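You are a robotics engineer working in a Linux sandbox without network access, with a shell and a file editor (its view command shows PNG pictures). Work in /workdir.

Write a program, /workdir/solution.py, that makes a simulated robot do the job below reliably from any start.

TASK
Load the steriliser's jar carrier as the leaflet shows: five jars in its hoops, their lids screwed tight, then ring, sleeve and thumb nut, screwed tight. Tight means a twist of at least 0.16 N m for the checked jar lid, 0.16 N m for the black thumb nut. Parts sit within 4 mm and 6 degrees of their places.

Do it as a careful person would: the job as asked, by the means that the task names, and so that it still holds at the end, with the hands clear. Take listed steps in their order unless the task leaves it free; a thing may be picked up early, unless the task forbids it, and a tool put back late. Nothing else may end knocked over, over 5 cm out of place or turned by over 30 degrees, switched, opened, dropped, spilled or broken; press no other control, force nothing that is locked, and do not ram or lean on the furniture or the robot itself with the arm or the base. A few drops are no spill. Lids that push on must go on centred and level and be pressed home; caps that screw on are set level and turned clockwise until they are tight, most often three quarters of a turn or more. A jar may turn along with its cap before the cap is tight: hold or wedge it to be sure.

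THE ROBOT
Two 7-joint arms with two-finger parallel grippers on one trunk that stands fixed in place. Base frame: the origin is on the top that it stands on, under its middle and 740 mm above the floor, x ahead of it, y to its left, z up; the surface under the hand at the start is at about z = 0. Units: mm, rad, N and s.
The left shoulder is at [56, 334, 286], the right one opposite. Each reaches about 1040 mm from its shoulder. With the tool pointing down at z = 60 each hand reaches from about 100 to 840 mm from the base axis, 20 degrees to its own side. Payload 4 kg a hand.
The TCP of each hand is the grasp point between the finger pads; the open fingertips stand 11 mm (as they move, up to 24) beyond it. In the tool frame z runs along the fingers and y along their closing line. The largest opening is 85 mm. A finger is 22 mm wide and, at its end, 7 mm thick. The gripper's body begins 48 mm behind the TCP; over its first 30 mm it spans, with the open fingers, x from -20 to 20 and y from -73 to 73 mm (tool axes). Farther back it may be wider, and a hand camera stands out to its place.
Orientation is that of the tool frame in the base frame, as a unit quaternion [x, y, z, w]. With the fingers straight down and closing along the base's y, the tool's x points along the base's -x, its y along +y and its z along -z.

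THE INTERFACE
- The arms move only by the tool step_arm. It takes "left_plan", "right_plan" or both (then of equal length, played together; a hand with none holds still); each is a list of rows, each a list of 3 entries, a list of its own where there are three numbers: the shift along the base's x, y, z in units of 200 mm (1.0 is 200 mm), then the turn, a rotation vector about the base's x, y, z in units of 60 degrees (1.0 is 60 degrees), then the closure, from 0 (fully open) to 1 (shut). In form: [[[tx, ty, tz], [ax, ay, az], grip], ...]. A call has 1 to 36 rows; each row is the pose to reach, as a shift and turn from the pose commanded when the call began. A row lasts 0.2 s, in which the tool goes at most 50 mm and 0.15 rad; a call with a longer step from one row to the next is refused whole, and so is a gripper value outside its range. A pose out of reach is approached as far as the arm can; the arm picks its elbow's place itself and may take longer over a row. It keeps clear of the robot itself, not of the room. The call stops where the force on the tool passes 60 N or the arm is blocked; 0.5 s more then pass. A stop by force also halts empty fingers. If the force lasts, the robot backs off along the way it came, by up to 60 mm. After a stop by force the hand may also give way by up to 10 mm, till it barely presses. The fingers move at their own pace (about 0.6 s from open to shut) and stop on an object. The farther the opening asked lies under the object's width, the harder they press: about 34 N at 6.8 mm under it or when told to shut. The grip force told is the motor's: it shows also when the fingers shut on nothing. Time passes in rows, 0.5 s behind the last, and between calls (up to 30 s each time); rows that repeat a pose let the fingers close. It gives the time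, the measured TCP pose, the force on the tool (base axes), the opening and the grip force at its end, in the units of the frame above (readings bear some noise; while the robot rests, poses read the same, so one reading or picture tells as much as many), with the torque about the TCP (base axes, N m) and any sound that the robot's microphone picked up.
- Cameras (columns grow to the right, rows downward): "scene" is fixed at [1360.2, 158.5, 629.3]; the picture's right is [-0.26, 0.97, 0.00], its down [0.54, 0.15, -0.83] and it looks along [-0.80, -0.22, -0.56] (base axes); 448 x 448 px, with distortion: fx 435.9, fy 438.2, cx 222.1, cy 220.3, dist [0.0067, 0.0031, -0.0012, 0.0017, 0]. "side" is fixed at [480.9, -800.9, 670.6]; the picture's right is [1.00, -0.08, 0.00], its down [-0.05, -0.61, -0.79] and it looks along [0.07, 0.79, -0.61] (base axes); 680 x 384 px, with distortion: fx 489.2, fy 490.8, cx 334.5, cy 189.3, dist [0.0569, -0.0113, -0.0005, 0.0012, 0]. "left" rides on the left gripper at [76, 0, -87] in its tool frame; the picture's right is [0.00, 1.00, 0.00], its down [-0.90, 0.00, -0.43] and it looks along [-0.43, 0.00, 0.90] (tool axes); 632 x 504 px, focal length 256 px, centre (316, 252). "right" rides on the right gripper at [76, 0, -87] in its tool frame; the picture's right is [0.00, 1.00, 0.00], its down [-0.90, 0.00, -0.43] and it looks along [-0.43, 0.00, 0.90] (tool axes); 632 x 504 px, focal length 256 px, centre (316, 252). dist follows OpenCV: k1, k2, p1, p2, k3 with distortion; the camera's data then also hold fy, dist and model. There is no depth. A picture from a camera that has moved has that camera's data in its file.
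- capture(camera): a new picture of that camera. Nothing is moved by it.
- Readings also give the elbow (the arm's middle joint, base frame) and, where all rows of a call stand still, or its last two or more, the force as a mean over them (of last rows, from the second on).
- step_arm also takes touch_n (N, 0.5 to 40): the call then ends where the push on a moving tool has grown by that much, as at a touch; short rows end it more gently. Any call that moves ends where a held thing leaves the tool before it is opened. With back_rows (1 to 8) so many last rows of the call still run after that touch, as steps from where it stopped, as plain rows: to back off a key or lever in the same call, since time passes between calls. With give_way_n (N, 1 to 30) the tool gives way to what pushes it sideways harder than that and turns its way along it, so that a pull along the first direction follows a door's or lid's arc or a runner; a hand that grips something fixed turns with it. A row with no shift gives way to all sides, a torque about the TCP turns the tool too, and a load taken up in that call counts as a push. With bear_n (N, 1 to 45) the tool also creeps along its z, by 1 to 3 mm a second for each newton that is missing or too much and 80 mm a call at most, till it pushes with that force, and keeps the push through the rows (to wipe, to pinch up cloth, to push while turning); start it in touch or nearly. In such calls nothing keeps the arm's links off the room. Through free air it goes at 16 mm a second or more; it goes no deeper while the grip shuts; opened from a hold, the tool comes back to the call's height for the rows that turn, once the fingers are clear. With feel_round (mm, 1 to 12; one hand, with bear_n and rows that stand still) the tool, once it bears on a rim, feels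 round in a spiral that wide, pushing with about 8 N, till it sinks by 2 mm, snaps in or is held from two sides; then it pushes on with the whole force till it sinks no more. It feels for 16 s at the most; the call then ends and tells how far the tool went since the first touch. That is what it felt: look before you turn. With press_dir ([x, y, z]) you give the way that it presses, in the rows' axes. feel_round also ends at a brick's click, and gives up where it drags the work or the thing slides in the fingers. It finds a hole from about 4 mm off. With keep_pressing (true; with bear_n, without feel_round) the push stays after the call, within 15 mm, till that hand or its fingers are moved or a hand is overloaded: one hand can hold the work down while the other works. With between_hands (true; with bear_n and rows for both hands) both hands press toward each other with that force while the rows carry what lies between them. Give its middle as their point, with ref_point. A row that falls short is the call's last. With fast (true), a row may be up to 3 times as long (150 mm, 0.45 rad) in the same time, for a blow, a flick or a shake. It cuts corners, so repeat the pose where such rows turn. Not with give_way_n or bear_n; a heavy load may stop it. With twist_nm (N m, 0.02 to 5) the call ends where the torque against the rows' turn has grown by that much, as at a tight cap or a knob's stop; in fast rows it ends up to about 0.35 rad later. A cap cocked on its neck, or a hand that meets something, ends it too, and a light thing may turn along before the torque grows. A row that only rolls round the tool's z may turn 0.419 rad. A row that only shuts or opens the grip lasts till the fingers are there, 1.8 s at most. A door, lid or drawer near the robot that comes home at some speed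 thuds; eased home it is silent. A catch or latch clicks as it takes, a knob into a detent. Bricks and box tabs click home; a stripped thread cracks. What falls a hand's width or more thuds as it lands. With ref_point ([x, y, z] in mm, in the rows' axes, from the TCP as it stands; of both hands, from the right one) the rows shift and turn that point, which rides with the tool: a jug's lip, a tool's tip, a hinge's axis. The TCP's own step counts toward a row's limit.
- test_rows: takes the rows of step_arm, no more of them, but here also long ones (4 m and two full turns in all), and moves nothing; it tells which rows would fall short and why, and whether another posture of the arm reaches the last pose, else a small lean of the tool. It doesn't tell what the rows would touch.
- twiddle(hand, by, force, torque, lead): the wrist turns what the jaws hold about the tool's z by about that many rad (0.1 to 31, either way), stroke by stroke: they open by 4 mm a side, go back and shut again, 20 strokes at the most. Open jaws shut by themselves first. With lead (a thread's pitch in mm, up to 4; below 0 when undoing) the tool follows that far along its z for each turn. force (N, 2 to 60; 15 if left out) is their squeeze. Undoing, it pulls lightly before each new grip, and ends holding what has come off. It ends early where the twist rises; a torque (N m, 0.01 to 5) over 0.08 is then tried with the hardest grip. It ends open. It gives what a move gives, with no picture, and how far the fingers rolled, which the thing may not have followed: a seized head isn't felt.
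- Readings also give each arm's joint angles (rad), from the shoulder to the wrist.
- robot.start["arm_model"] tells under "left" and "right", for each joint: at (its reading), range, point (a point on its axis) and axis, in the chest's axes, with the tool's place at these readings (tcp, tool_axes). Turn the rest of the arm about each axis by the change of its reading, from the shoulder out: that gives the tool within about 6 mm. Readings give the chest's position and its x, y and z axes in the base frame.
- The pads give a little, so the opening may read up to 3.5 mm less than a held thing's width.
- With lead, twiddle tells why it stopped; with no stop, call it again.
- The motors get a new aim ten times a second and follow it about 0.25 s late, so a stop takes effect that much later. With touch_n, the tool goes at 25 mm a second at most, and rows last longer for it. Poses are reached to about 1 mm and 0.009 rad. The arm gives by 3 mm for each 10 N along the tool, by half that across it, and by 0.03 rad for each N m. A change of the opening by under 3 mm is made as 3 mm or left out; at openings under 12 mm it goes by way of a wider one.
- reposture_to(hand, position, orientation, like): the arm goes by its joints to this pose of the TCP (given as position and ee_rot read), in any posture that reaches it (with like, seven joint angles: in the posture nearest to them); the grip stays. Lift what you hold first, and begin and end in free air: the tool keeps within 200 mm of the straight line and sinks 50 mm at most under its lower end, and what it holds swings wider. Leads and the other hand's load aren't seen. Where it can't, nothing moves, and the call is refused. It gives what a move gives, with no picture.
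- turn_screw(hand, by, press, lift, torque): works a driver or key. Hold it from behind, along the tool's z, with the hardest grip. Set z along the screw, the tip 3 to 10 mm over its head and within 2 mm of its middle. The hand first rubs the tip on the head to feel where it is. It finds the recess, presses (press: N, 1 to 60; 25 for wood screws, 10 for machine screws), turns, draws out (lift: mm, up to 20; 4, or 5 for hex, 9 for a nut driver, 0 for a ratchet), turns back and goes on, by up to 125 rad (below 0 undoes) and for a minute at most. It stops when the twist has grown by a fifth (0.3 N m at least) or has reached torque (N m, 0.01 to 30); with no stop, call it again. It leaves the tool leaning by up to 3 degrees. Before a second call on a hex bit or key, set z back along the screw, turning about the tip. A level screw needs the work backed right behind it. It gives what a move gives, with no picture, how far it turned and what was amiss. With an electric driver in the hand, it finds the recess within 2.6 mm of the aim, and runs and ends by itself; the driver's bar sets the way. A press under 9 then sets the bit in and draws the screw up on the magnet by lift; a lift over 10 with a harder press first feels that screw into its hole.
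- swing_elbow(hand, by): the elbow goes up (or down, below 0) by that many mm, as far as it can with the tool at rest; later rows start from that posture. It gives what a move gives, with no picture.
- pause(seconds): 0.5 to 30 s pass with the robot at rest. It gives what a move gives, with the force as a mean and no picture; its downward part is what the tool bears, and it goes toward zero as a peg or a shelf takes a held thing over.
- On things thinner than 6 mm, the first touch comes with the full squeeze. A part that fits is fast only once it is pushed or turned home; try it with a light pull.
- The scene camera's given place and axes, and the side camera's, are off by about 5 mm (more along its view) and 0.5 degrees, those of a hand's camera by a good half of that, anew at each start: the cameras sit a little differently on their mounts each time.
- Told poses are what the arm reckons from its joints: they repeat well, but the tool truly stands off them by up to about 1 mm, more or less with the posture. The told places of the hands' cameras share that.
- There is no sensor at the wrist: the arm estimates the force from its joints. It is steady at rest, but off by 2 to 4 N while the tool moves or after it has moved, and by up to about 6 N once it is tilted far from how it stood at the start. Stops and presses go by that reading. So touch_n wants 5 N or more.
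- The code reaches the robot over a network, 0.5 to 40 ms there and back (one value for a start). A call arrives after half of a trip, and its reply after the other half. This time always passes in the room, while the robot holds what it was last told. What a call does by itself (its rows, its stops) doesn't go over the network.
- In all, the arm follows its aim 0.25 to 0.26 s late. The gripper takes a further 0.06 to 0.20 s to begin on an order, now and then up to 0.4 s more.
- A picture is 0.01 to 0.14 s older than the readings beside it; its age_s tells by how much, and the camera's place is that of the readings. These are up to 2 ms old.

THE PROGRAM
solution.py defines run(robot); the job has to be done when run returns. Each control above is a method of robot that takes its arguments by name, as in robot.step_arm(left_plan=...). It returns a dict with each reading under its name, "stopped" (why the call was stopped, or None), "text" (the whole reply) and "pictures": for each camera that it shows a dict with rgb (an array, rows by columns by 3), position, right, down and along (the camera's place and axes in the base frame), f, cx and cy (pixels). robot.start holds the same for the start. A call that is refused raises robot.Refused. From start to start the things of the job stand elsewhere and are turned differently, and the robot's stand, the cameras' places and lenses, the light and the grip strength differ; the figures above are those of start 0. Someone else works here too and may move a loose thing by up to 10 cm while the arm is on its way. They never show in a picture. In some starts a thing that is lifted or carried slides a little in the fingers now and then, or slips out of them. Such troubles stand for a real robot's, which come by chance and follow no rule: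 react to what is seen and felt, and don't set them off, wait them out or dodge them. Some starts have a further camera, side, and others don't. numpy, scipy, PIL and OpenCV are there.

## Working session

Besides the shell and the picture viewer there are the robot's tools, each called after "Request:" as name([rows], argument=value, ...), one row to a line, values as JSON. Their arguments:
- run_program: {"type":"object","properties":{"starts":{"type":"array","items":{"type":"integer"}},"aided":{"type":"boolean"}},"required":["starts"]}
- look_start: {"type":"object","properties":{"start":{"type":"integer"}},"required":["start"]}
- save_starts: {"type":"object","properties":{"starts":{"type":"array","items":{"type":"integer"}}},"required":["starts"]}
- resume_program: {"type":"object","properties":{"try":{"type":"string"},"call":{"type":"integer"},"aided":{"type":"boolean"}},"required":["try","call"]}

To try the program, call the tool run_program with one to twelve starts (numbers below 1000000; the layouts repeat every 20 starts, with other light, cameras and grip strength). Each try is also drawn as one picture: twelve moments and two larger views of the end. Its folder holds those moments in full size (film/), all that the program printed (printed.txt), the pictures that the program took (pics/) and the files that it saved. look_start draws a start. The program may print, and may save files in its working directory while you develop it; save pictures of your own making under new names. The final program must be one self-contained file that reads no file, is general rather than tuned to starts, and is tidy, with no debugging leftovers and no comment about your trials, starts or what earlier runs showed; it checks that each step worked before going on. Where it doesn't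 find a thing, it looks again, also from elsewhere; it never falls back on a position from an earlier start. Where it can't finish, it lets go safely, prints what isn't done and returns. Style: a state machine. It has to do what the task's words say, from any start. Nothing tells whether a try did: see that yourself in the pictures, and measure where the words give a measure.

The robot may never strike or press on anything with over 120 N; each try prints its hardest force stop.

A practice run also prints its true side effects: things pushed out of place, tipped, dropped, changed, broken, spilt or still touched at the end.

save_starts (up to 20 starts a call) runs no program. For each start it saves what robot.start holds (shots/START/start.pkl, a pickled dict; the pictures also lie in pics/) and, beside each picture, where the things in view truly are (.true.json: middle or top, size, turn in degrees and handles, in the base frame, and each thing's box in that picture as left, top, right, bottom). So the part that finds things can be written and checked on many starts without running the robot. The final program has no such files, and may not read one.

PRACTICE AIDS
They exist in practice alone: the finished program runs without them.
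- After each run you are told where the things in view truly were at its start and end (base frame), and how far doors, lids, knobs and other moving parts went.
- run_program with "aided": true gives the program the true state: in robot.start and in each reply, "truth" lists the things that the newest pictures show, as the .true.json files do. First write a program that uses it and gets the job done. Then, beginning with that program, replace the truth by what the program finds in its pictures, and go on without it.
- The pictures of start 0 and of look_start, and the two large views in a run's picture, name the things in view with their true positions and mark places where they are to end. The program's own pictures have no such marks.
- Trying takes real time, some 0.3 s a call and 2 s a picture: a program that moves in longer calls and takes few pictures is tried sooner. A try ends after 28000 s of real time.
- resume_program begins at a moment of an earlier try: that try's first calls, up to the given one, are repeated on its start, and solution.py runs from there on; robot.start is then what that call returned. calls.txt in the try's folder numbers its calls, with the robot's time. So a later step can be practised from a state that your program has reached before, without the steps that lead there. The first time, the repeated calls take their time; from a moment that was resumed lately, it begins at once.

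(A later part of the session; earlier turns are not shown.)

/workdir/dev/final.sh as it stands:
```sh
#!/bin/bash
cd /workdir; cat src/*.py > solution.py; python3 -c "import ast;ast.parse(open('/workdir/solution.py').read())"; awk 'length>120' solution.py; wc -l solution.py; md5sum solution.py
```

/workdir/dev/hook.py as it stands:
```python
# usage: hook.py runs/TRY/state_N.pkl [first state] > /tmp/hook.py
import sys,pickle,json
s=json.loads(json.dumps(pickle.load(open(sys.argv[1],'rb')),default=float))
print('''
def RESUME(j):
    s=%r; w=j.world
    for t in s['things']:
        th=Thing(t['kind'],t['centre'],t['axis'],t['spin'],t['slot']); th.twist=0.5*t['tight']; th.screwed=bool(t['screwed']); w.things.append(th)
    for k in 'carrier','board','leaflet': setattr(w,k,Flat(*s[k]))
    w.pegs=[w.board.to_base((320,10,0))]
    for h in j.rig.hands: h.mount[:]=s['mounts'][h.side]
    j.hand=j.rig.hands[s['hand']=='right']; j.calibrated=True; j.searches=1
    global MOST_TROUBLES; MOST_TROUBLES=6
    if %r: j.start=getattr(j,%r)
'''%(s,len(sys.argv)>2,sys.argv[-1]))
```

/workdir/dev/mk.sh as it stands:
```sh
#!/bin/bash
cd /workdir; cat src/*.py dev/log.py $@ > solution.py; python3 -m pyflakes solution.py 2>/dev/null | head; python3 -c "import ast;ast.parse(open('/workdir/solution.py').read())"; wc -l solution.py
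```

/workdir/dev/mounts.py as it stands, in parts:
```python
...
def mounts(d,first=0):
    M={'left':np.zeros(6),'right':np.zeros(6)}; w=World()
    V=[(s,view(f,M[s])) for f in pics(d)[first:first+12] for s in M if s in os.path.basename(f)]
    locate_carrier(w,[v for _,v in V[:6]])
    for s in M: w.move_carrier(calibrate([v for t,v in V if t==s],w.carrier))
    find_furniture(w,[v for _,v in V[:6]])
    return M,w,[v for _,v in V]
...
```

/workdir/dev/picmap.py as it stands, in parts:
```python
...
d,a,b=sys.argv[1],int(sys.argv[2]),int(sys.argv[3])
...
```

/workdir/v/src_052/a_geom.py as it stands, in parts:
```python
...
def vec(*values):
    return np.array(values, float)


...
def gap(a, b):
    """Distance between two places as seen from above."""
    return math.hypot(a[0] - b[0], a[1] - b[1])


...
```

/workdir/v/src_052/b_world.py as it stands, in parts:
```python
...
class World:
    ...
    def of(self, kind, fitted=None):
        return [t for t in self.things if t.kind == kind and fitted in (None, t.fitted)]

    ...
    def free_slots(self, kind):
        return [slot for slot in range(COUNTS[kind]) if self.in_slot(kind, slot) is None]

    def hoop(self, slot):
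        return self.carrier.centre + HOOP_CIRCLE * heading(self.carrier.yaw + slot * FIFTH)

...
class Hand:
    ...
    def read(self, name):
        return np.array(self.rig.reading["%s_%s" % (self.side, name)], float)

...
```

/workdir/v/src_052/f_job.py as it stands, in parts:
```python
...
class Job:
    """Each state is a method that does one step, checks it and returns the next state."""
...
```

```bash
cd /workdir; cat dev/picmap.py; cat dev/ends040.py | head -30; for s in 314 317; do echo == $s; awk '{print $1,$2,$4}' runs/052_start$s/calls.txt | awk '$3=="capture"{printf "%s(%d) ",$1,$2}'; echo; done
```

```text
import sys,glob,json,os
d,a,b=sys.argv[1],int(sys.argv[2]),int(sys.argv[3])
fs=sorted([f for f in glob.glob('/workdir/runs/%s/pics/*.json'%d) if 'true' not in f and not os.path.basename(f).startswith('000')],key=lambda p:int(os.path.basename(p).split('_')[0]))
C=[l.split() for l in open('/workdir/runs/%s/calls.txt'%d) if l[0].isdigit()]
caps=iter(fs)
for c in C:
    x=''
    if c[-1]=='capture':
        f=next(caps,None)
        if f: x=os.path.basename(f)[:-5]+str([round(v) for v in json.load(open(f))['position']])
    if a<=int(c[0])<=b: print(c[0],c[1],c[-1][:4],x,end='; ')
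print()
import numpy as np
# true end states as told by run 040: carrier (x,y,yaw), jars, ring (x,y,yaw), sleeve, nut. Lids had the jars' x,y; all heights were 53/83/99/130/160
E={212:((485,-130,90),[(540,-168),(465,-191),(465,-68),(539,-90),(420,-128)],(486,-129,90),(486,-130),(485,-130)),
213:((485,-30,90),[(540,-69),(465,-94),(465,33),(540,9),(420,-30)],(486,-29,89),(486,-30),(485,-30)),
214:((460,42,46),[(401,12),(490,102),(472,-23),(526,33),(412,89)],(460,43,44),(460,43),(460,42)),
215:((487,-124,90),[(540,-83),(468,-185),(421,-125),(466,-62),(542,-161)],(487,-122,89),(487,-124),(487,-124)),
216:((464,-10,45),[(475,-75),(530,-20),(494,50),(404,-39),(418,36)],(463,-10,116),(464,-10),(464,-10)),
217:((523,23,-137),[(492,-36),(584,51),(458,36),(569,-25),(516,88)],(523,23,6),(523,22),(523,23)),
218:((429,25,45),[(495,15),(382,73),(460,84),(440,-39),(369,-6)],(430,24,-27),(429,25),(429,25)),
219:((464,-10,45),[(475,-76),(530,-20),(494,49),(406,-41),(417,35)],(464,-10,117),(464,-10),(464,-10)),
220:((463,-10,45),[(418,37),(474,-76),(492,49),(530,-20),(404,-39)],(465,-10,45),(463,-10),(463,-10)),
221:((534,60,45),[(600,49),(487,105),(564,118),(545,-6),(477,30)],(535,61,44),(534,59),(534,60)),
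222:((497,-46,91),[(432,-46),(478,-110),(551,-84),(551,-6),(477,17)],(497,-45,91),(497,-46),(497,-46)),
224:((464,-10,45),[(475,-75),(493,50),(416,37),(530,-20),(405,-39)],(464,-9,45),(464,-10),(464,-10))}
for s,(c,jars,r,sl,n) in E.items():
    C=complex(*c[:2]); hoops=[C+66*np.exp(1j*np.radians(c[2]+90+72*k)) for k in range(5)]
    d=[min(abs(complex(*j)-h) for h in hoops) for j in jars]
    print(s,'jar max %.1f'%max(d),'ring %.1f'%abs(complex(*r[:2])-C),'ring turn %d'%((r[2]-c[2]+36)%72-36),'sleeve %.1f'%abs(complex(*sl)-C),'nut %.1f'%abs(complex(*n)-C))
== 314
6(27) 8(35) 10(38) 13(49) 15(58) 18(65) 20(79) 22(85) 24(92) 27(99) 29(106) 31(113) 33(129) 35(130) 38(135) 40(136) 44(141) 46(144) 53(155) 55(157) 59(163) 61(164) 65(168) 67(174) 74(183) 76(184) 80(191) 82(193) 86(197) 88(201) 95(210) 97(211) 100(216) 102(217) 106(221) 108(225) 115(235) 117(236) 120(243) 122(244) 132(256) 134(258) 138(262) 140(265) 147(274) 149(275) 155(286) 157(287) 161(291) 163(295) 194(335) 196(336) 202(359) 204(360) 208(363) 210(367) 239(405) 241(406) 245(413) 247(414) 251(419) 253(426) 258(431) 263(436) 265(438) 269(442) 300(482) 302(484) 306(492) 308(493) 312(499) 314(500) 318(505) 320(509) 325(514) 330(520) 332(521) 336(525) 368(566) 370(567) 375(577) 377(578) 388(598) 390(600) 394(605) 396(606) 400(610) 402(613) 432(653) 434(654) 442(679) 444(680) 473(745) 475(746) 503(808) 505(809) 531(857) 533(859) 563(920) 565(921) 591(978) 593(979) 597(984) 599(985) 603(991) 605(994) 612(1005) 614(1006) 618(1012) 620(1013) 631(1028) 633(1030) 637(1034) 639(1038) 646(1048) 648(1049) 652(1055) 654(1056) 665(1073) 667(1074) 671(1079) 673(1083) 679(1094) 681(1095) 683(1097) 685(1104) 687(1106) 690(1116) 692(1123) 694(1125) 696(1128) 698(1129) 701(1139) 703(1140) 707(1146) 709(1147) 713(1152) 715(1156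) 726(1185) 728(1186) 744(1389) 746(1390) 
== 317
5(23) 7(31) 9(34) 12(45) 14(54) 18(62) 20(76) 22(83) 24(89) 27(97) 29(103) 31(110) 33(127) 35(128) 38(132) 40(133) 44(137) 46(140) 53(149) 55(150) 58(155) 60(156) 64(160) 66(164) 73(174) 75(176) 78(181) 80(182) 84(186) 86(189) 93(198) 95(199) 98(203) 100(204) 104(209) 106(213) 113(222) 115(223) 118(230) 120(231) 131(257) 133(258) 144(276) 146(277) 150(281) 152(285) 159(294) 161(295) 165(300) 167(301) 171(306) 173(308) 202(346) 204(347) 208(352) 210(353) 214(357) 216(362) 246(402) 248(403) 252(411) 254(412) 264(427) 266(428) 270(433) 272(436) 277(442) 282(448) 284(449) 288(453) 319(494) 321(495) 327(509) 329(510) 342(536) 344(537) 348(541) 350(546) 358(570) 363(576) 365(577) 369(582) 401(625) 403(627) 409(640) 411(641) 421(658) 423(659) 427(664) 429(665) 433(669) 435(672) 465(714) 467(716) 474(737) 476(738) 503(798) 505(799) 532(859) 534(860) 563(923) 565(924) 590(987) 592(987) 617(1042) 619(1043) 623(1053) 625(1054) 629(1059) 631(1060) 635(1064) 637(1067) 645(1081) 647(1082) 650(1087) 652(1088) 662(1101) 664(1102) 668(1107) 670(1111) 677(1120) 679(1121) 682(1127) 684(1128) 688(1132) 690(1137) 703(1335) 705(1336) 
```

View /workdir/runs/052_start318/film.png

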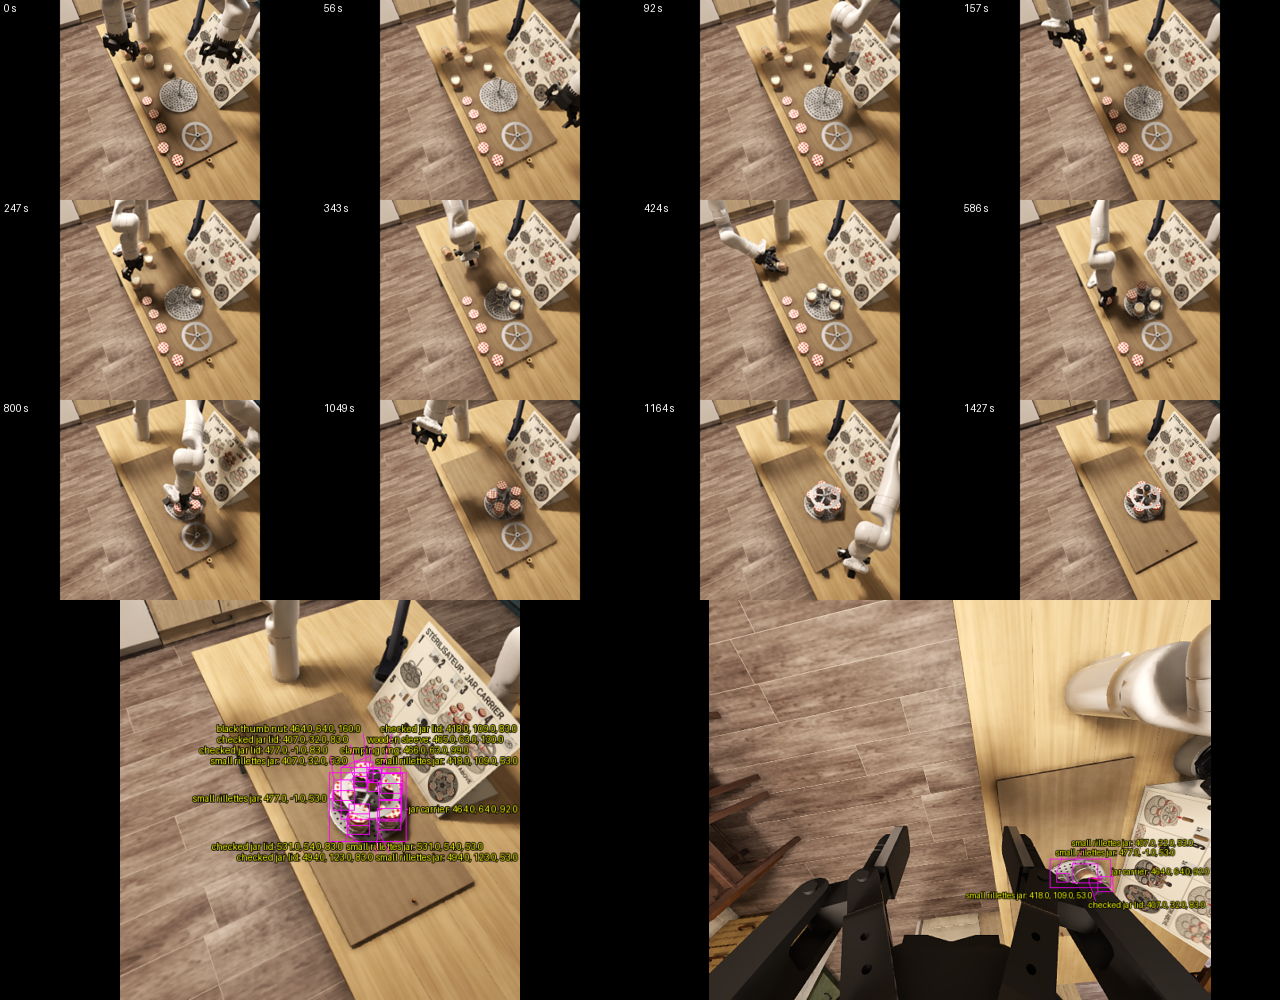

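View /workdir/runs/052_start314/film.png

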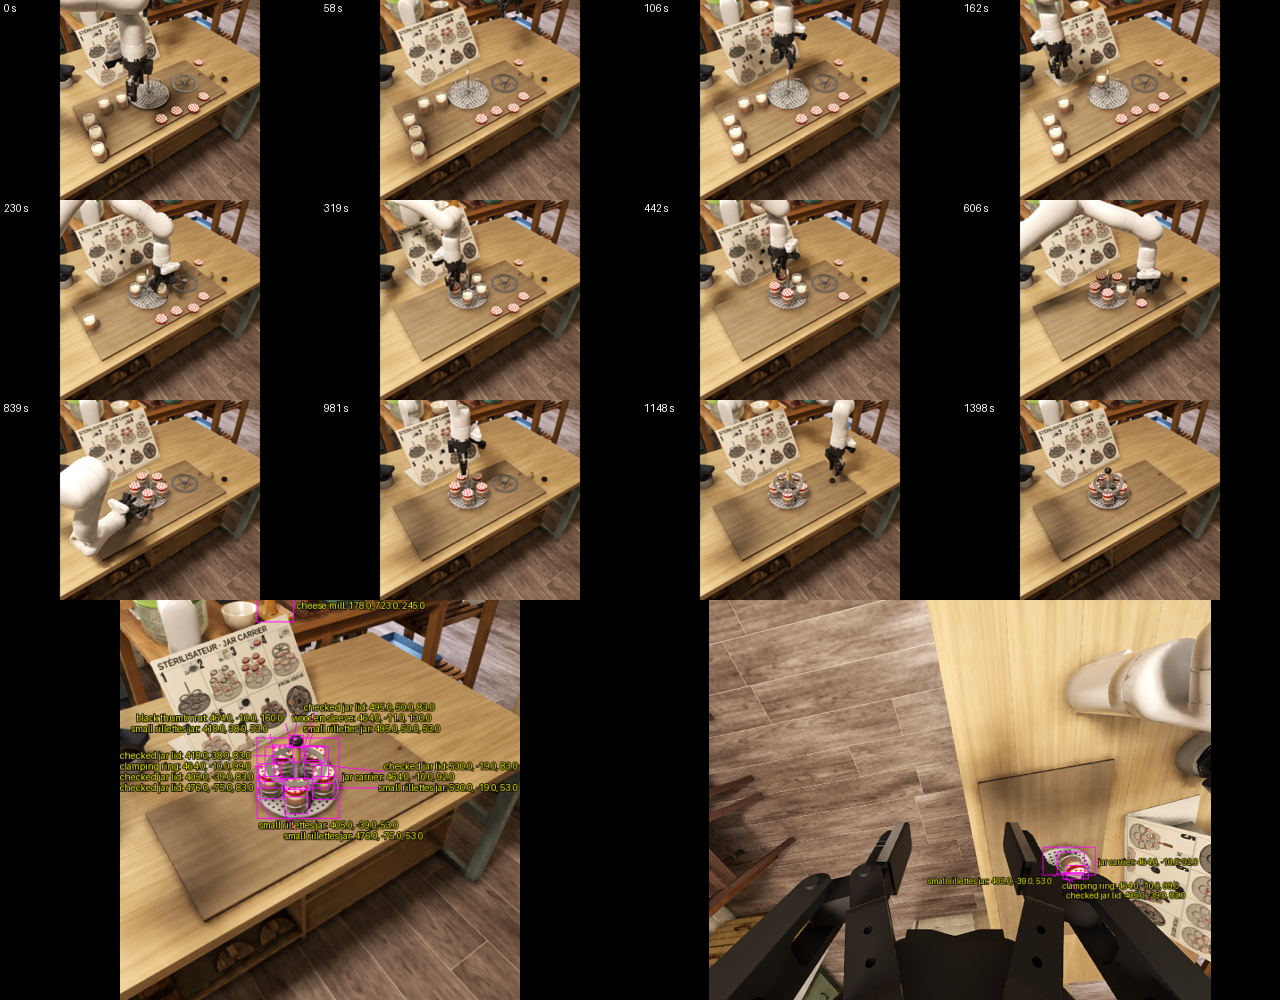

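```bash
cd /workdir && cat > dev/retight.py <<'EOF'

_choose=Job.choose
def _ch(self):
    w=self.world
    for l in w.of('lid',True): l.screwed=True
    self.planner.variety=3
    if not w.free_slots('lid') and all(l.tight for l in w.of('lid',True)):
        print('DEV STOP: retightened',[(l.centre[:2].round().tolist(),round(l.twist,2)) for l in w.of('lid')]); return None
    return _choose(self)
_ch.__name__='choose'; Job.choose=_ch
EOF
bash dev/mk.sh dev/retight.py
```

```text
2588 solution.py
```

Request:
resume_program(try="052_start314", call=593, aided=true)

```text
start 314: the program ran to its end; ended at 2493 s after 503 calls; force stops 0; side effects: none; picture: runs/053_start314/film.png
truly, at the start (base frame, mm): jar carrier middle [463.0, -10.0, 92.0], turned 45.0 degrees; small rillettes jar middle [290.0, -154.0, 45.0], turned -124.0 degrees; small rillettes jar middle [316.0, -313.0, 45.0], turned 142.0 degrees; small rillettes jar middle [354.0, -384.0, 45.0], turned -47.0 degrees; small rillettes jar middle [267.0, -258.0, 45.0], turned -125.0 degrees; small rillettes jar middle [356.0, -107.0, 45.0], turned 45.0 degrees; clamping ring middle [633.0, 110.0, 23.0], turned 45.0 degrees; wooden sleeve middle [771.0, 194.0, 20.0], turned 40.0 degrees; checked jar lid middle [555.0, -159.0, 17.0], turned 45.0 degrees; checked jar lid middle [615.0, -99.0, 17.0], turned 45.0 degrees; checked jar lid middle [692.0, -65.0, 17.0], turned 126.0 degrees; checked jar lid middle [735.0, 22.0, 17.0], turned 45.0 degrees; checked jar lid middle [695.0, 321.0, 5.0], turned -134.0 degrees; black thumb nut middle [842.0, 188.0, 9.0], turned -166.0 degrees; leaflet middle [259.0, 225.0, 133.0], turned 53.0 degrees; jar board middle [488.0, -35.0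, 13.0], turned 45.0 degrees
truly, at the end (base frame, mm): jar carrier middle [464.0, -10.0, 92.0], turned 45.0 degrees; small rillettes jar middle [495.0, 50.0, 53.0], turned 170.0 degrees; small rillettes jar middle [405.0, -39.0, 53.0], turned -2.0 degrees; small rillettes jar middle [530.0, -19.0, 53.0], turned -158.0 degrees; small rillettes jar middle [476.0, -75.0, 53.0], turned 109.0 degrees; small rillettes jar middle [418.0, 38.0, 53.0], turned -52.0 degrees; clamping ring middle [634.0, 111.0, 23.0], turned 45.0 degrees; wooden sleeve middle [771.0, 194.0, 20.0], turned 40.0 degrees; checked jar lid middle [405.0, -39.0, 83.0], turned 29.0 degrees; checked jar lid middle [476.0, -75.0, 83.0], turned 19.0 degrees; checked jar lid middle [418.0, 38.0, 83.0], turned -173.0 degrees; checked jar lid middle [530.0, -19.0, 83.0], turned 178.0 degrees; checked jar lid middle [495.0, 50.0, 83.0], turned -27.0 degrees; black thumb nut middle [842.0, 188.0, 9.0], turned -166.0 degrees; cheese mill crank middle [178.0, 733.0, 280.0], turned to -0.0 degrees (shut 0.0, open 360.0); cheese mill middle [178.0, 723.0, 245.0], turned -135.0 degrees
truly, parts that move: cheese mill crank turns from 0 (shut) to 360 (open) degrees: -0 at the start, -0 to -0 on the way, -0 at the end
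survey: the carrier is not found
survey: the carrier is not found
survey: the carrier is not found
survey: the carrier is not found
survey: the carrier is not found
survey: the carrier is not found
survey: the carrier is not found
survey: the carrier is not found
survey: the carrier is not found
survey: the carrier is not found
survey: the carrier is not found
survey: the carrier is not found
survey: the carrier is not found
survey: the carrier is not found
survey: the carrier is not found
survey: the carrier is not found
survey: the carrier is no longer where it was
survey: the carrier is not found
survey: the carrier is not found
survey: the carrier is not found
survey: the carrier is not found
survey: the carrier is not found
survey: the carrier is not found
survey: the carrier is no longer where it was
survey: the carrier is not found
survey: the carrier is not found
survey: the carrier is no longer where it was
survey: the carrier is no longer where it was
survey: the carrier is no longer where it was
survey: the carrier is not found
Not done: 5 jar not fitted, 5 lid not fitted, 1 ring not fitted, 1 sleeve not fitted, 1 nut not fitted
```

Request:
resume_program(try="052_start317", call=619, aided=true)

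```text
start 317: the program ran to its end; ended at 2711 s after 604 calls; force stops 0; side effects: none; picture: runs/054_start317/film.png
truly, at the start (base frame, mm): jar carrier middle [522.0, 23.0, 92.0], turned -137.0 degrees; small rillettes jar middle [310.0, -120.0, 45.0], turned -105.0 degrees; small rillettes jar middle [457.0, -298.0, 45.0], turned 53.0 degrees; small rillettes jar middle [523.0, -184.0, 45.0], turned 45.0 degrees; small rillettes jar middle [304.0, -349.0, 27.0], turned 136.0 degrees; small rillettes jar middle [397.0, -177.0, 45.0], turned -147.0 degrees; clamping ring middle [669.0, 146.0, 23.0], turned 45.0 degrees; wooden sleeve middle [800.0, 253.0, 20.0], turned -41.0 degrees; checked jar lid middle [590.0, -124.0, 17.0], turned 45.0 degrees; checked jar lid middle [656.0, -76.0, 17.0], turned 126.0 degrees; checked jar lid middle [716.0, -20.0, 17.0], turned 75.0 degrees; checked jar lid middle [771.0, 57.0, 17.0], turned 45.0 degrees; checked jar lid middle [871.0, 224.0, 5.0], turned 154.0 degrees; black thumb nut middle [739.0, 306.0, 9.0], turned 167.0 degrees; leaflet middle [253.0, 207.0, 133.0], turned 58.0 degrees; jar board middle [523.0, 0.0, 13.0], turned 45.0 degrees
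truly, at the end (base frame, mm): jar carrier middle [523.0, 23.0, 92.0], turned -137.0 degrees; small rillettes jar middle [492.0, -36.0, 53.0], turned -154.0 degrees; small rillettes jar middle [584.0, 51.0, 53.0], turned -103.0 degrees; small rillettes jar middle [458.0, 36.0, 53.0], turned -21.0 degrees; small rillettes jar middle [570.0, -25.0, 53.0], turned 168.0 degrees; small rillettes jar middle [515.0, 90.0, 53.0], turned 84.0 degrees; clamping ring middle [669.0, 146.0, 23.0], turned 45.0 degrees; wooden sleeve middle [800.0, 253.0, 20.0], turned -41.0 degrees; checked jar lid middle [492.0, -36.0, 83.0], turned 139.0 degrees; checked jar lid middle [458.0, 36.0, 83.0], turned -142.0 degrees; checked jar lid middle [570.0, -25.0, 83.0], turned -134.0 degrees; checked jar lid middle [515.0, 90.0, 83.0], turned 89.0 degrees; checked jar lid middle [584.0, 51.0, 83.0], turned -112.0 degrees; black thumb nut middle [739.0, 306.0, 9.0], turned 167.0 degrees; cheese mill middle [214.0, 759.0, 245.0], turned -135.0 degrees; cheese dish middle [152.0, 697.0, 140.0], turned -135.0 degrees
truly, parts that move: spinner crank turns from 0 (shut) to 360 (open) degrees: -0 at the start, -0 to -0 on the way, -0 at the end
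survey: the carrier is not found
survey: the carrier is not found
survey: the carrier is not found
survey: the carrier is no longer where it was
survey: the carrier is no longer where it was
survey: the carrier is no longer where it was
survey: the carrier is not found
survey: the carrier is not found
survey: the carrier is no longer where it was
survey: the carrier is no longer where it was
survey: the carrier is no longer where it was
survey: the carrier is not found
survey: the carrier is no longer where it was
survey: the carrier is not found
survey: the carrier is no longer where it was
survey: the carrier is no longer where it was
survey: the carrier is no longer where it was
survey: the carrier is not found
survey: the carrier is not found
survey: the carrier is no longer where it was
survey: the carrier is not found
survey: the carrier is no longer where it was
survey: the carrier is no longer where it was
survey: the carrier is not found
survey: the carrier is no longer where it was
survey: the carrier is not found
survey: the carrier is no longer where it was
survey: the carrier is not found
survey: the carrier is no longer where it was
survey: the carrier is not found
Not done: 5 jar not fitted, 5 lid not fitted, 1 ring not fitted, 1 sleeve not fitted, 1 nut not fitted
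```

```bash
cd /workdir; md5sum solution.py v/solution_052.py; cat src/*.py | md5sum; cat dev/mounts.py; ls runs | tail -4
```

```text
83471be2eda9e688e962d77d8271d23b  solution.py
a81f80fd2eb8305dee520eba4c6360a7  v/solution_052.py
a81f80fd2eb8305dee520eba4c6360a7  -
# camera mounts of a run without log, from its first pictures
import sys,glob,json,os,numpy as np
from PIL import Image
exec(''.join(open(f).read() for f in sorted(glob.glob('/workdir/src/*.py'))))
def pics(d):
    fs=sorted(glob.glob('/workdir/runs/%s/pics/*.json'%d),key=lambda p:int(os.path.basename(p).split('_')[0]))
    return [f for f in fs if 'true' not in f and int(os.path.basename(f).split('_')[0])>0]
def view(f,mount,opening=85.):
    p=json.load(open(f)); p['rgb']=np.array(Image.open(f[:-5]+'.png').convert('RGB')); return View(p,mount,opening)
def mounts(d,first=0):
    M={'left':np.zeros(6),'right':np.zeros(6)}; w=World()
    V=[(s,view(f,M[s])) for f in pics(d)[first:first+12] for s in M if s in os.path.basename(f)]
    locate_carrier(w,[v for _,v in V[:6]])
    for s in M: w.move_carrier(calibrate([v for t,v in V if t==s],w.carrier))
    find_furniture(w,[v for _,v in V[:6]])
    return M,w,[v for _,v in V]
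if __name__=='__main__':
    M,w,_=mounts(sys.argv[1]); print({k:v.round(5).tolist() for k,v in M.items()})
052_start322
052_start323
053_start314
054_start317
```

```bash
cd /workdir && cat > dev/mkstate.py <<'EOF'
exec(open('/workdir/dev/mounts.py').read().split("if __name__")[0])
import pickle
T={314:dict(jars=[(495,50),(405,-39),(530,-19),(476,-75),(418,38)],ring=(634,111,23),sleeve=(771,194,20),nut=(842,188,8.5)),
   317:dict(jars=[(492,-36),(584,51),(458,36),(570,-25),(515,90)],ring=(669,146,23),sleeve=(800,253,20),nut=(739,306,8.5))}
for s,t in T.items():
    M,w,_=mounts('052_start%d'%s); things=[]
    th=lambda k,c,slot=None:dict(kind=k,centre=list(map(float,c)),axis=[0,0,1.],spin=0.,slot=slot,tight=False,screwed=k=='lid')
    for j in t['jars']:
        slot=min(range(5),key=lambda k:gap(w.hoop(k),vec(*j,0)))
        things+=[th('jar',(*j,53.4),slot),th('lid',(*j,83.05),slot)]
    things+=[th(k,t[k]) for k in ('ring','sleeve','nut')]
    fl=lambda f:(*f.centre[:2].tolist(),f.yaw)
    pickle.dump(dict(things=things,carrier=fl(w.carrier),board=fl(w.board),leaflet=fl(w.leaflet),mounts={k:v.tolist() for k,v in M.items()},hand='left'),open('/tmp/st%d.pkl'%s,'wb'))
    print(s,fl(w.carrier),fl(w.board),fl(w.leaflet),[x['slot'] for x in things])
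EOF
python3 dev/mkstate.py; python3 dev/picmap.py 052_start314 588 600;  python3 dev/picmap.py 052_start317 614 622; python3 dev/hook.py /tmp/st314.pkl inspect > /tmp/hook.py; bash dev/mk.sh /tmp/hook.py dev/retight.py
```

```text
314 (463.50562633070274, -10.000417134019076, -0.15736407814544437) (488.8033709935266, -34.41719137707383, 0.7850437196282033) (260.806654749879, 224.18617672769952, 0.9283445860645059) [1, 1, 3, 3, 0, 0, 4, 4, 2, 2, None, None, None]
317 (522.9976700939939, 22.53223751745642, 0.44301246903618935) (523.1388525364497, -0.28390157353527457, 0.7864432781105822) (253.779633455529, 206.5505403252368, 1.010577661371481) [3, 3, 0, 0, 2, 2, 4, 4, 1, 1, None, None, None]
588 960.8 repo ; 589 974.0 repo ; 590 978.2 repo ; 591 978.2 capt 641_left[498, 47, 301]; 592 979.1 step ; 593 979.1 capt 643_left[526, -32, 301]; 594 981.1 step ; 595 983.1 repo ; 596 984.5 repo ; 597 984.5 capt 648_left[723, 108, 247]; 598 985.5 step ; 599 985.5 capt 650_left[700, 149, 192]; 600 987.2 step ; 
614 1024.5 repo ; 615 1037.7 repo ; 616 1042.7 repo ; 617 1042.7 capt 669_right[514, -42, 303]; 618 1043.8 step ; 619 1043.8 capt 671_right[586, -1, 302]; 620 1047.5 repo ; 621 1049.9 repo ; 622 1053.7 repo ; 
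2600 solution.py
```

Request:
resume_program(try="052_start314", call=593, aided=true)

```text
start 314: the program ran to its end; ended at 1327 s after 173 calls; force stops 0; side effects: none; picture: runs/055_start314/film.png
truly, at the start (base frame, mm): jar carrier middle [463.0, -10.0, 92.0], turned 45.0 degrees; small rillettes jar middle [290.0, -154.0, 45.0], turned -124.0 degrees; small rillettes jar middle [316.0, -313.0, 45.0], turned 142.0 degrees; small rillettes jar middle [354.0, -384.0, 45.0], turned -47.0 degrees; small rillettes jar middle [267.0, -258.0, 45.0], turned -125.0 degrees; small rillettes jar middle [356.0, -107.0, 45.0], turned 45.0 degrees; clamping ring middle [633.0, 110.0, 23.0], turned 45.0 degrees; wooden sleeve middle [771.0, 194.0, 20.0], turned 40.0 degrees; checked jar lid middle [555.0, -159.0, 17.0], turned 45.0 degrees; checked jar lid middle [615.0, -99.0, 17.0], turned 45.0 degrees; checked jar lid middle [692.0, -65.0, 17.0], turned 126.0 degrees; checked jar lid middle [735.0, 22.0, 17.0], turned 45.0 degrees; checked jar lid middle [695.0, 321.0, 5.0], turned -134.0 degrees; black thumb nut middle [842.0, 188.0, 9.0], turned -166.0 degrees; leaflet middle [259.0, 225.0, 133.0], turned 53.0 degrees; jar board middle [488.0, -35.0, 13.0], turned 45.0 degrees
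truly, at the end (base frame, mm): jar carrier middle [465.0, -10.0, 92.0], turned 45.0 degrees; small rillettes jar middle [495.0, 50.0, 53.0], turned 168.0 degrees; small rillettes jar middle [405.0, -39.0, 53.0], turned -9.0 degrees; small rillettes jar middle [531.0, -20.0, 53.0], turned -159.0 degrees; small rillettes jar middle [476.0, -75.0, 53.0], turned 107.0 degrees; small rillettes jar middle [418.0, 38.0, 53.0], turned -52.0 degrees; clamping ring middle [634.0, 111.0, 23.0], turned 45.0 degrees; wooden sleeve middle [771.0, 194.0, 20.0], turned 40.0 degrees; checked jar lid middle [405.0, -39.0, 83.0], turned 23.0 degrees; checked jar lid middle [476.0, -75.0, 83.0], turned 17.0 degrees; checked jar lid middle [418.0, 38.0, 83.0], turned -173.0 degrees; checked jar lid middle [531.0, -20.0, 83.0], turned 176.0 degrees; checked jar lid middle [495.0, 50.0, 83.0], turned -29.0 degrees; black thumb nut middle [842.0, 188.0, 9.0], turned -166.0 degrees; jar board middle [489.0, -35.0, 13.0], turned 45.0 degrees; leaflet middle [259.0, 225.0, 133.0], turned 53.0 degrees
truly, parts that move: cheese mill crank turns from 0 (shut) to 360 (open) degrees: -0 at the start, -0 to -0 on the way, -0 at the end
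DEV STOP: retightened [([496.0, 50.0], 0.47), ([407.0, -39.0], 0.25), ([532.0, -20.0], 0.36), ([478.0, -75.0], 0.5), ([419.0, 38.0], 0.2)]
```

```bash
cd /workdir && grep "STATE tighten\|TW" runs/055_start314/log.txt | awk '/STATE/{print; next} {for(i=1;i<=NF;i++) if($i=="TW") printf "   %s %s w=%s TW %s %s %s\n",$2,$4,$18,$(i+1),$(i+2),($0~/stopped|twist rose|torque/?"":"")}' | head -5; grep "STATE tighten\|TW" runs/055_start314/log.txt | sed 's/ \+/ /g' | cut -c1-170 | sed -n 1,200p | awk '/STATE/{n++} n==2||n==5' | head -70; python3 dev/hook.py /tmp/st317.pkl inspect > /tmp/hook.py; bash dev/mk.sh /tmp/hook.py dev/retight.py
```

```text
   28 STATE tighten_lid holder left rise 14 lean 0 sweep 17
   #19 r w=63.2 TW -0.22 -0.33 
   #20 r w=63.2 TW -0.11 -0.30 
   #21 r w=63.2 TW -0.10 -0.30 
   #22 r w=52.5 TW -0.11 -0.35 
 126 STATE tighten_lid holder left rise 30 lean 0 sweep 12
 127 #48 step r t1075 [410.4 -37.7 124.3] yaw -179 tilt 0.3 Fz 0.8 Tz -0.14 w 63.2 0.1 TW -0.14 0.41 
 131 #49 step r t1077 [410.4 -37.9 101.9] yaw -179 tilt 0.3 Fz 1.3 Tz 0.03 w 63.2 0.1 touch_n=10 TW 0.04 0.41 
 133 #50 step r t1078 [410.4 -37.2 102.6] yaw -167 tilt 0.3 Fz 0.1 Tz 0.04 w 63.2 0.0 twist_nm=0.5 TW 0.04 0.39 
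 136 #51 step r t1079 [410.3 -37.3 102.8] yaw -167 tilt 0.3 Fz 0.0 Tz 0.0 w 52.5 20.8 twist_nm=2 TW 0.00 0.40 
 149 #52 step r t1083 [414.8 -41.3 104.4] yaw 169 tilt 0.4 Fz 3.4 Tz 0.15 w 51.6 16.8 twist_nm=0.5 TW 0.13 -0.03 
 155 #53 step r t1085 [415.8 -41.4 104.2] yaw 169 tilt 0.6 Fz 0.6 Tz -0.08 w 60.3 0.0 twist_nm=2 TW -0.08 0.33 
 159 #54 step r t1086 [410.1 -37.4 102.3] yaw -167 tilt 0.2 Fz 0.7 Tz -0.11 w 60.3 0.0 twist_nm=0.5 TW -0.11 0.31 
 164 #55 step r t1088 [410.1 -37.2 102.5] yaw -167 tilt 0.3 Fz 1.0 Tz -0.13 w 51.6 16.3 twist_nm=2 TW -0.13 0.34 
 175 #56 step r t1092 [414.0 -41.2 103.5] yaw 169 tilt 0.4 Fz 0.1 Tz 0.1 w 51.6 17.1 twist_nm=0.5 TW 0.08 0.05 
 179 #57 step r t1093 [414.0 -41.1 103.4] yaw 169 tilt 0.5 Fz -0.5 Tz -0.19 w 60.3 0.0 twist_nm=2 TW -0.19 0.27 
 183 #58 step r t1094 [410.3 -36.7 101.9] yaw -167 tilt 0.2 Fz 0.5 Tz -0.13 w 60.3 0.1 twist_nm=0.5 TW -0.12 0.25 
 187 #59 step r t1096 [410.4 -36.8 102.1] yaw -167 tilt 0.2 Fz 0.7 Tz -0.15 w 51.9 18.6 twist_nm=2 TW -0.14 0.27 
 199 #60 step r t1100 [413.3 -41.6 103.1] yaw 169 tilt 0.4 Fz 0.5 Tz 0.15 w 51.6 17.5 twist_nm=0.5 TW 0.16 -0.02 
 203 #61 step r t1101 [413.2 -41.5 103.0] yaw 169 tilt 0.5 Fz 0.2 Tz -0.09 w 60.3 0.1 twist_nm=2 TW -0.06 0.26 
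 207 #62 step r t1103 [409.9 -39.4 202.7] yaw 169 tilt 0.1 Fz -0.7 Tz 0.02 w 60.3 0.1 twist_nm=2 TW 0.02 0.26 
 209 #63 step l t1104 [386.8 -38.9 70.0] yaw 1 tilt 60.1 Fz 0.0 Tz 0.21 w 63.2 0.1 twist_nm=2 TW 0.24 0.02 
 209 #64 step l t1105 [342.7 -39.5 95.1] yaw 1 tilt 60.0 Fz -1.7 Tz 0.17 w 63.2 0.0 twist_nm=2 TW 0.25 0.02 
 213 #65 repo r t1109 [299.8 -500.1 410.0] yaw 35 tilt 0.0 Fz -0.5 Tz 0.01 w 60.3 0.1 TW -0.04 0.20 
 214 #66 repo l t1111 [343.7 -38.8 240.6] yaw 1 tilt 60.0 Fz -1.5 Tz 0.03 w 63.2 0.0 TW 0.15 -0.14 
 218 #67 repo l t1115 [422.7 355.3 310.7] yaw 176 tilt 38.4 Fz 1.0 Tz -0.16 w 63.2 0.0 TW -0.48 -0.19 
 221 #68 repo l t1120 [300.0 499.4 409.9] yaw -34 tilt 0.4 Fz -0.2 Tz -0.1 w 63.2 0.1 TW -0.28 -0.16 
 513 STATE tighten_lid holder left rise 35 lean 0 sweep 9
 514 #149 step r t1285 [418.0 33.5 123.9] yaw 89 tilt 0.1 Fz 0.6 Tz -0.08 w 63.2 0.1 TW -0.09 0.02 
 517 #150 step r t1287 [418.3 33.1 102.3] yaw 89 tilt 0.1 Fz 0.5 Tz 0.04 w 63.2 0.0 touch_n=10 TW 0.04 0.02 
 520 #151 step r t1288 [419.4 33.0 102.2] yaw 98 tilt 0.2 Fz 0.8 Tz -0.06 w 63.2 0.1 twist_nm=0.5 TW -0.07 0.04 
 523 #152 step r t1289 [419.0 32.8 102.3] yaw 98 tilt 0.2 Fz 0.4 Tz -0.09 w 52.5 23.3 twist_nm=2 TW -0.10 0.04 
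 531 #153 step r t1292 [416.9 33.3 102.6] yaw 81 tilt 0.1 Fz 0.9 Tz 0.09 w 51.6 17.3 twist_nm=0.5 TW 0.09 -0.21 
 533 #154 step r t1293 [417.2 33.1 102.6] yaw 80 tilt 0.1 Fz 0.7 Tz -0.13 w 60.3 0.1 twist_nm=2 TW -0.13 0.04 
 536 #155 step r t1294 [418.9 33.1 102.2] yaw 98 tilt 0.1 Fz 0.8 Tz -0.1 w 60.3 0.1 twist_nm=0.5 TW -0.10 0.04 
 538 #156 step r t1295 [418.9 33.1 102.5] yaw 98 tilt 0.3 Fz 1.0 Tz -0.11 w 52.5 23.7 twist_nm=2 TW -0.11 0.04 
 546 #157 step r t1298 [416.9 33.3 102.7] yaw 81 tilt 0.1 Fz 1.0 Tz 0.05 w 51.6 16.0 twist_nm=0.5 TW 0.04 -0.22 
 548 #158 step r t1300 [417.0 33.3 102.7] yaw 80 tilt 0.1 Fz 1.1 Tz -0.29 w 60.3 0.0 twist_nm=2 TW -0.30 0.02 
 551 #159 step r t1301 [418.6 32.7 102.4] yaw 98 tilt 0.3 Fz -1.2 Tz -0.17 w 60.3 0.1 twist_nm=0.5 TW -0.17 0.00 
 554 #160 step r t1302 [418.5 32.9 102.7] yaw 98 tilt 0.1 Fz -0.7 Tz -0.14 w 52.5 24.0 twist_nm=2 TW -0.14 -0.00 
 561 #161 step r t1305 [417.0 33.3 102.8] yaw 81 tilt 0.2 Fz -0.6 Tz 0.2 w 51.6 17.3 twist_nm=0.5 TW 0.21 -0.29 
 564 #162 step r t1306 [417.0 33.3 102.8] yaw 80 tilt 0.2 Fz -0.3 Tz -0.03 w 60.3 0.0 twist_nm=2 TW -0.03 -0.11 
 567 #163 step r t1308 [417.2 32.9 202.1] yaw 80 tilt 0.2 Fz -0.9 Tz -0.3 w 60.3 0.1 twist_nm=2 TW -0.30 -0.10 
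 568 #164 step l t1309 [418.6 56.2 71.1] yaw -91 tilt 55.0 Fz -3.4 Tz -0.08 w 63.5 0.0 twist_nm=2 TW -0.10 -0.25 
 569 #165 step l t1310 [419.5 97.4 99.5] yaw -91 tilt 55.0 Fz -3.7 Tz -0.21 w 63.5 0.1 twist_nm=2 TW -0.36 -0.25 
 569 #166 repo r t1311 [416.8 32.9 240.2] yaw 80 tilt 0.2 Fz 1.1 Tz -0.14 w 60.3 0.0 TW -0.14 -0.37 
 573 #167 repo r t1315 [300.0 -500.0 410.3] yaw 34 tilt 0.2 Fz -0.5 Tz -0.1 w 60.3 0.1 DQ 0.19 TW -0.96 -0.39 
 574 #168 repo l t1317 [419.5 97.1 240.8] yaw -91 tilt 54.8 Fz -3.9 Tz -0.21 w 63.5 0.1 TW -0.26 -1.00 
 577 #169 repo l t1321 [300.0 499.8 410.5] yaw -34 tilt 0.2 Fz 0.3 Tz -0.01 w 63.5 0.0 DQ 0.16 TW 0.24 -1.08 
2600 solution.py
```

Request:
resume_program(try="052_start317", call=619, aided=true)

```text
start 317: the program ran to its end; ended at 1362 s after 151 calls; force stops 0; side effects: none; picture: runs/056_start317/film.png
truly, at the start (base frame, mm): jar carrier middle [522.0, 23.0, 92.0], turned -137.0 degrees; small rillettes jar middle [310.0, -120.0, 45.0], turned -105.0 degrees; small rillettes jar middle [457.0, -298.0, 45.0], turned 53.0 degrees; small rillettes jar middle [523.0, -184.0, 45.0], turned 45.0 degrees; small rillettes jar middle [304.0, -349.0, 27.0], turned 136.0 degrees; small rillettes jar middle [397.0, -177.0, 45.0], turned -147.0 degrees; clamping ring middle [669.0, 146.0, 23.0], turned 45.0 degrees; wooden sleeve middle [800.0, 253.0, 20.0], turned -41.0 degrees; checked jar lid middle [590.0, -124.0, 17.0], turned 45.0 degrees; checked jar lid middle [656.0, -76.0, 17.0], turned 126.0 degrees; checked jar lid middle [716.0, -20.0, 17.0], turned 75.0 degrees; checked jar lid middle [771.0, 57.0, 17.0], turned 45.0 degrees; checked jar lid middle [871.0, 224.0, 5.0], turned 154.0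 degrees; black thumb nut middle [739.0, 306.0, 9.0], turned 167.0 degrees; leaflet middle [253.0, 207.0, 133.0], turned 58.0 degrees; jar board middle [523.0, 0.0, 13.0], turned 45.0 degrees
truly, at the end (base frame, mm): jar carrier middle [524.0, 23.0, 92.0], turned -137.0 degrees; small rillettes jar middle [493.0, -36.0, 53.0], turned -156.0 degrees; small rillettes jar middle [585.0, 51.0, 53.0], turned -104.0 degrees; small rillettes jar middle [459.0, 36.0, 53.0], turned -23.0 degrees; small rillettes jar middle [570.0, -25.0, 53.0], turned 166.0 degrees; small rillettes jar middle [515.0, 90.0, 53.0], turned 83.0 degrees; clamping ring middle [670.0, 146.0, 23.0], turned 45.0 degrees; wooden sleeve middle [800.0, 253.0, 20.0], turned -41.0 degrees; checked jar lid middle [493.0, -36.0, 83.0], turned 137.0 degrees; checked jar lid middle [459.0, 36.0, 83.0], turned -144.0 degrees; checked jar lid middle [570.0, -25.0, 83.0], turned -135.0 degrees; checked jar lid middle [515.0, 90.0, 83.0], turned 88.0 degrees; checked jar lid middle [585.0, 51.0, 83.0], turned -113.0 degrees; black thumb nut middle [739.0, 306.0, 9.0], turned 167.0 degrees; jar board middle [524.0, 0.0, 13.0], turned 45.0 degrees; leaflet middle [253.0, 207.0, 133.0], turned 58.0 degrees
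DEV STOP: retightened [([493.0, -37.0], 0.5), ([585.0, 51.0], 0.5), ([459.0, 35.0], 0.5), ([571.0, -25.0], 0.5), ([516.0, 89.0], 0.5)]
```

```bash
cd /workdir && bash dev/final.sh && cmp solution.py v/solution_052.py && echo same
```

```text
2500 solution.py
a81f80fd2eb8305dee520eba4c6360a7  solution.py
same
```

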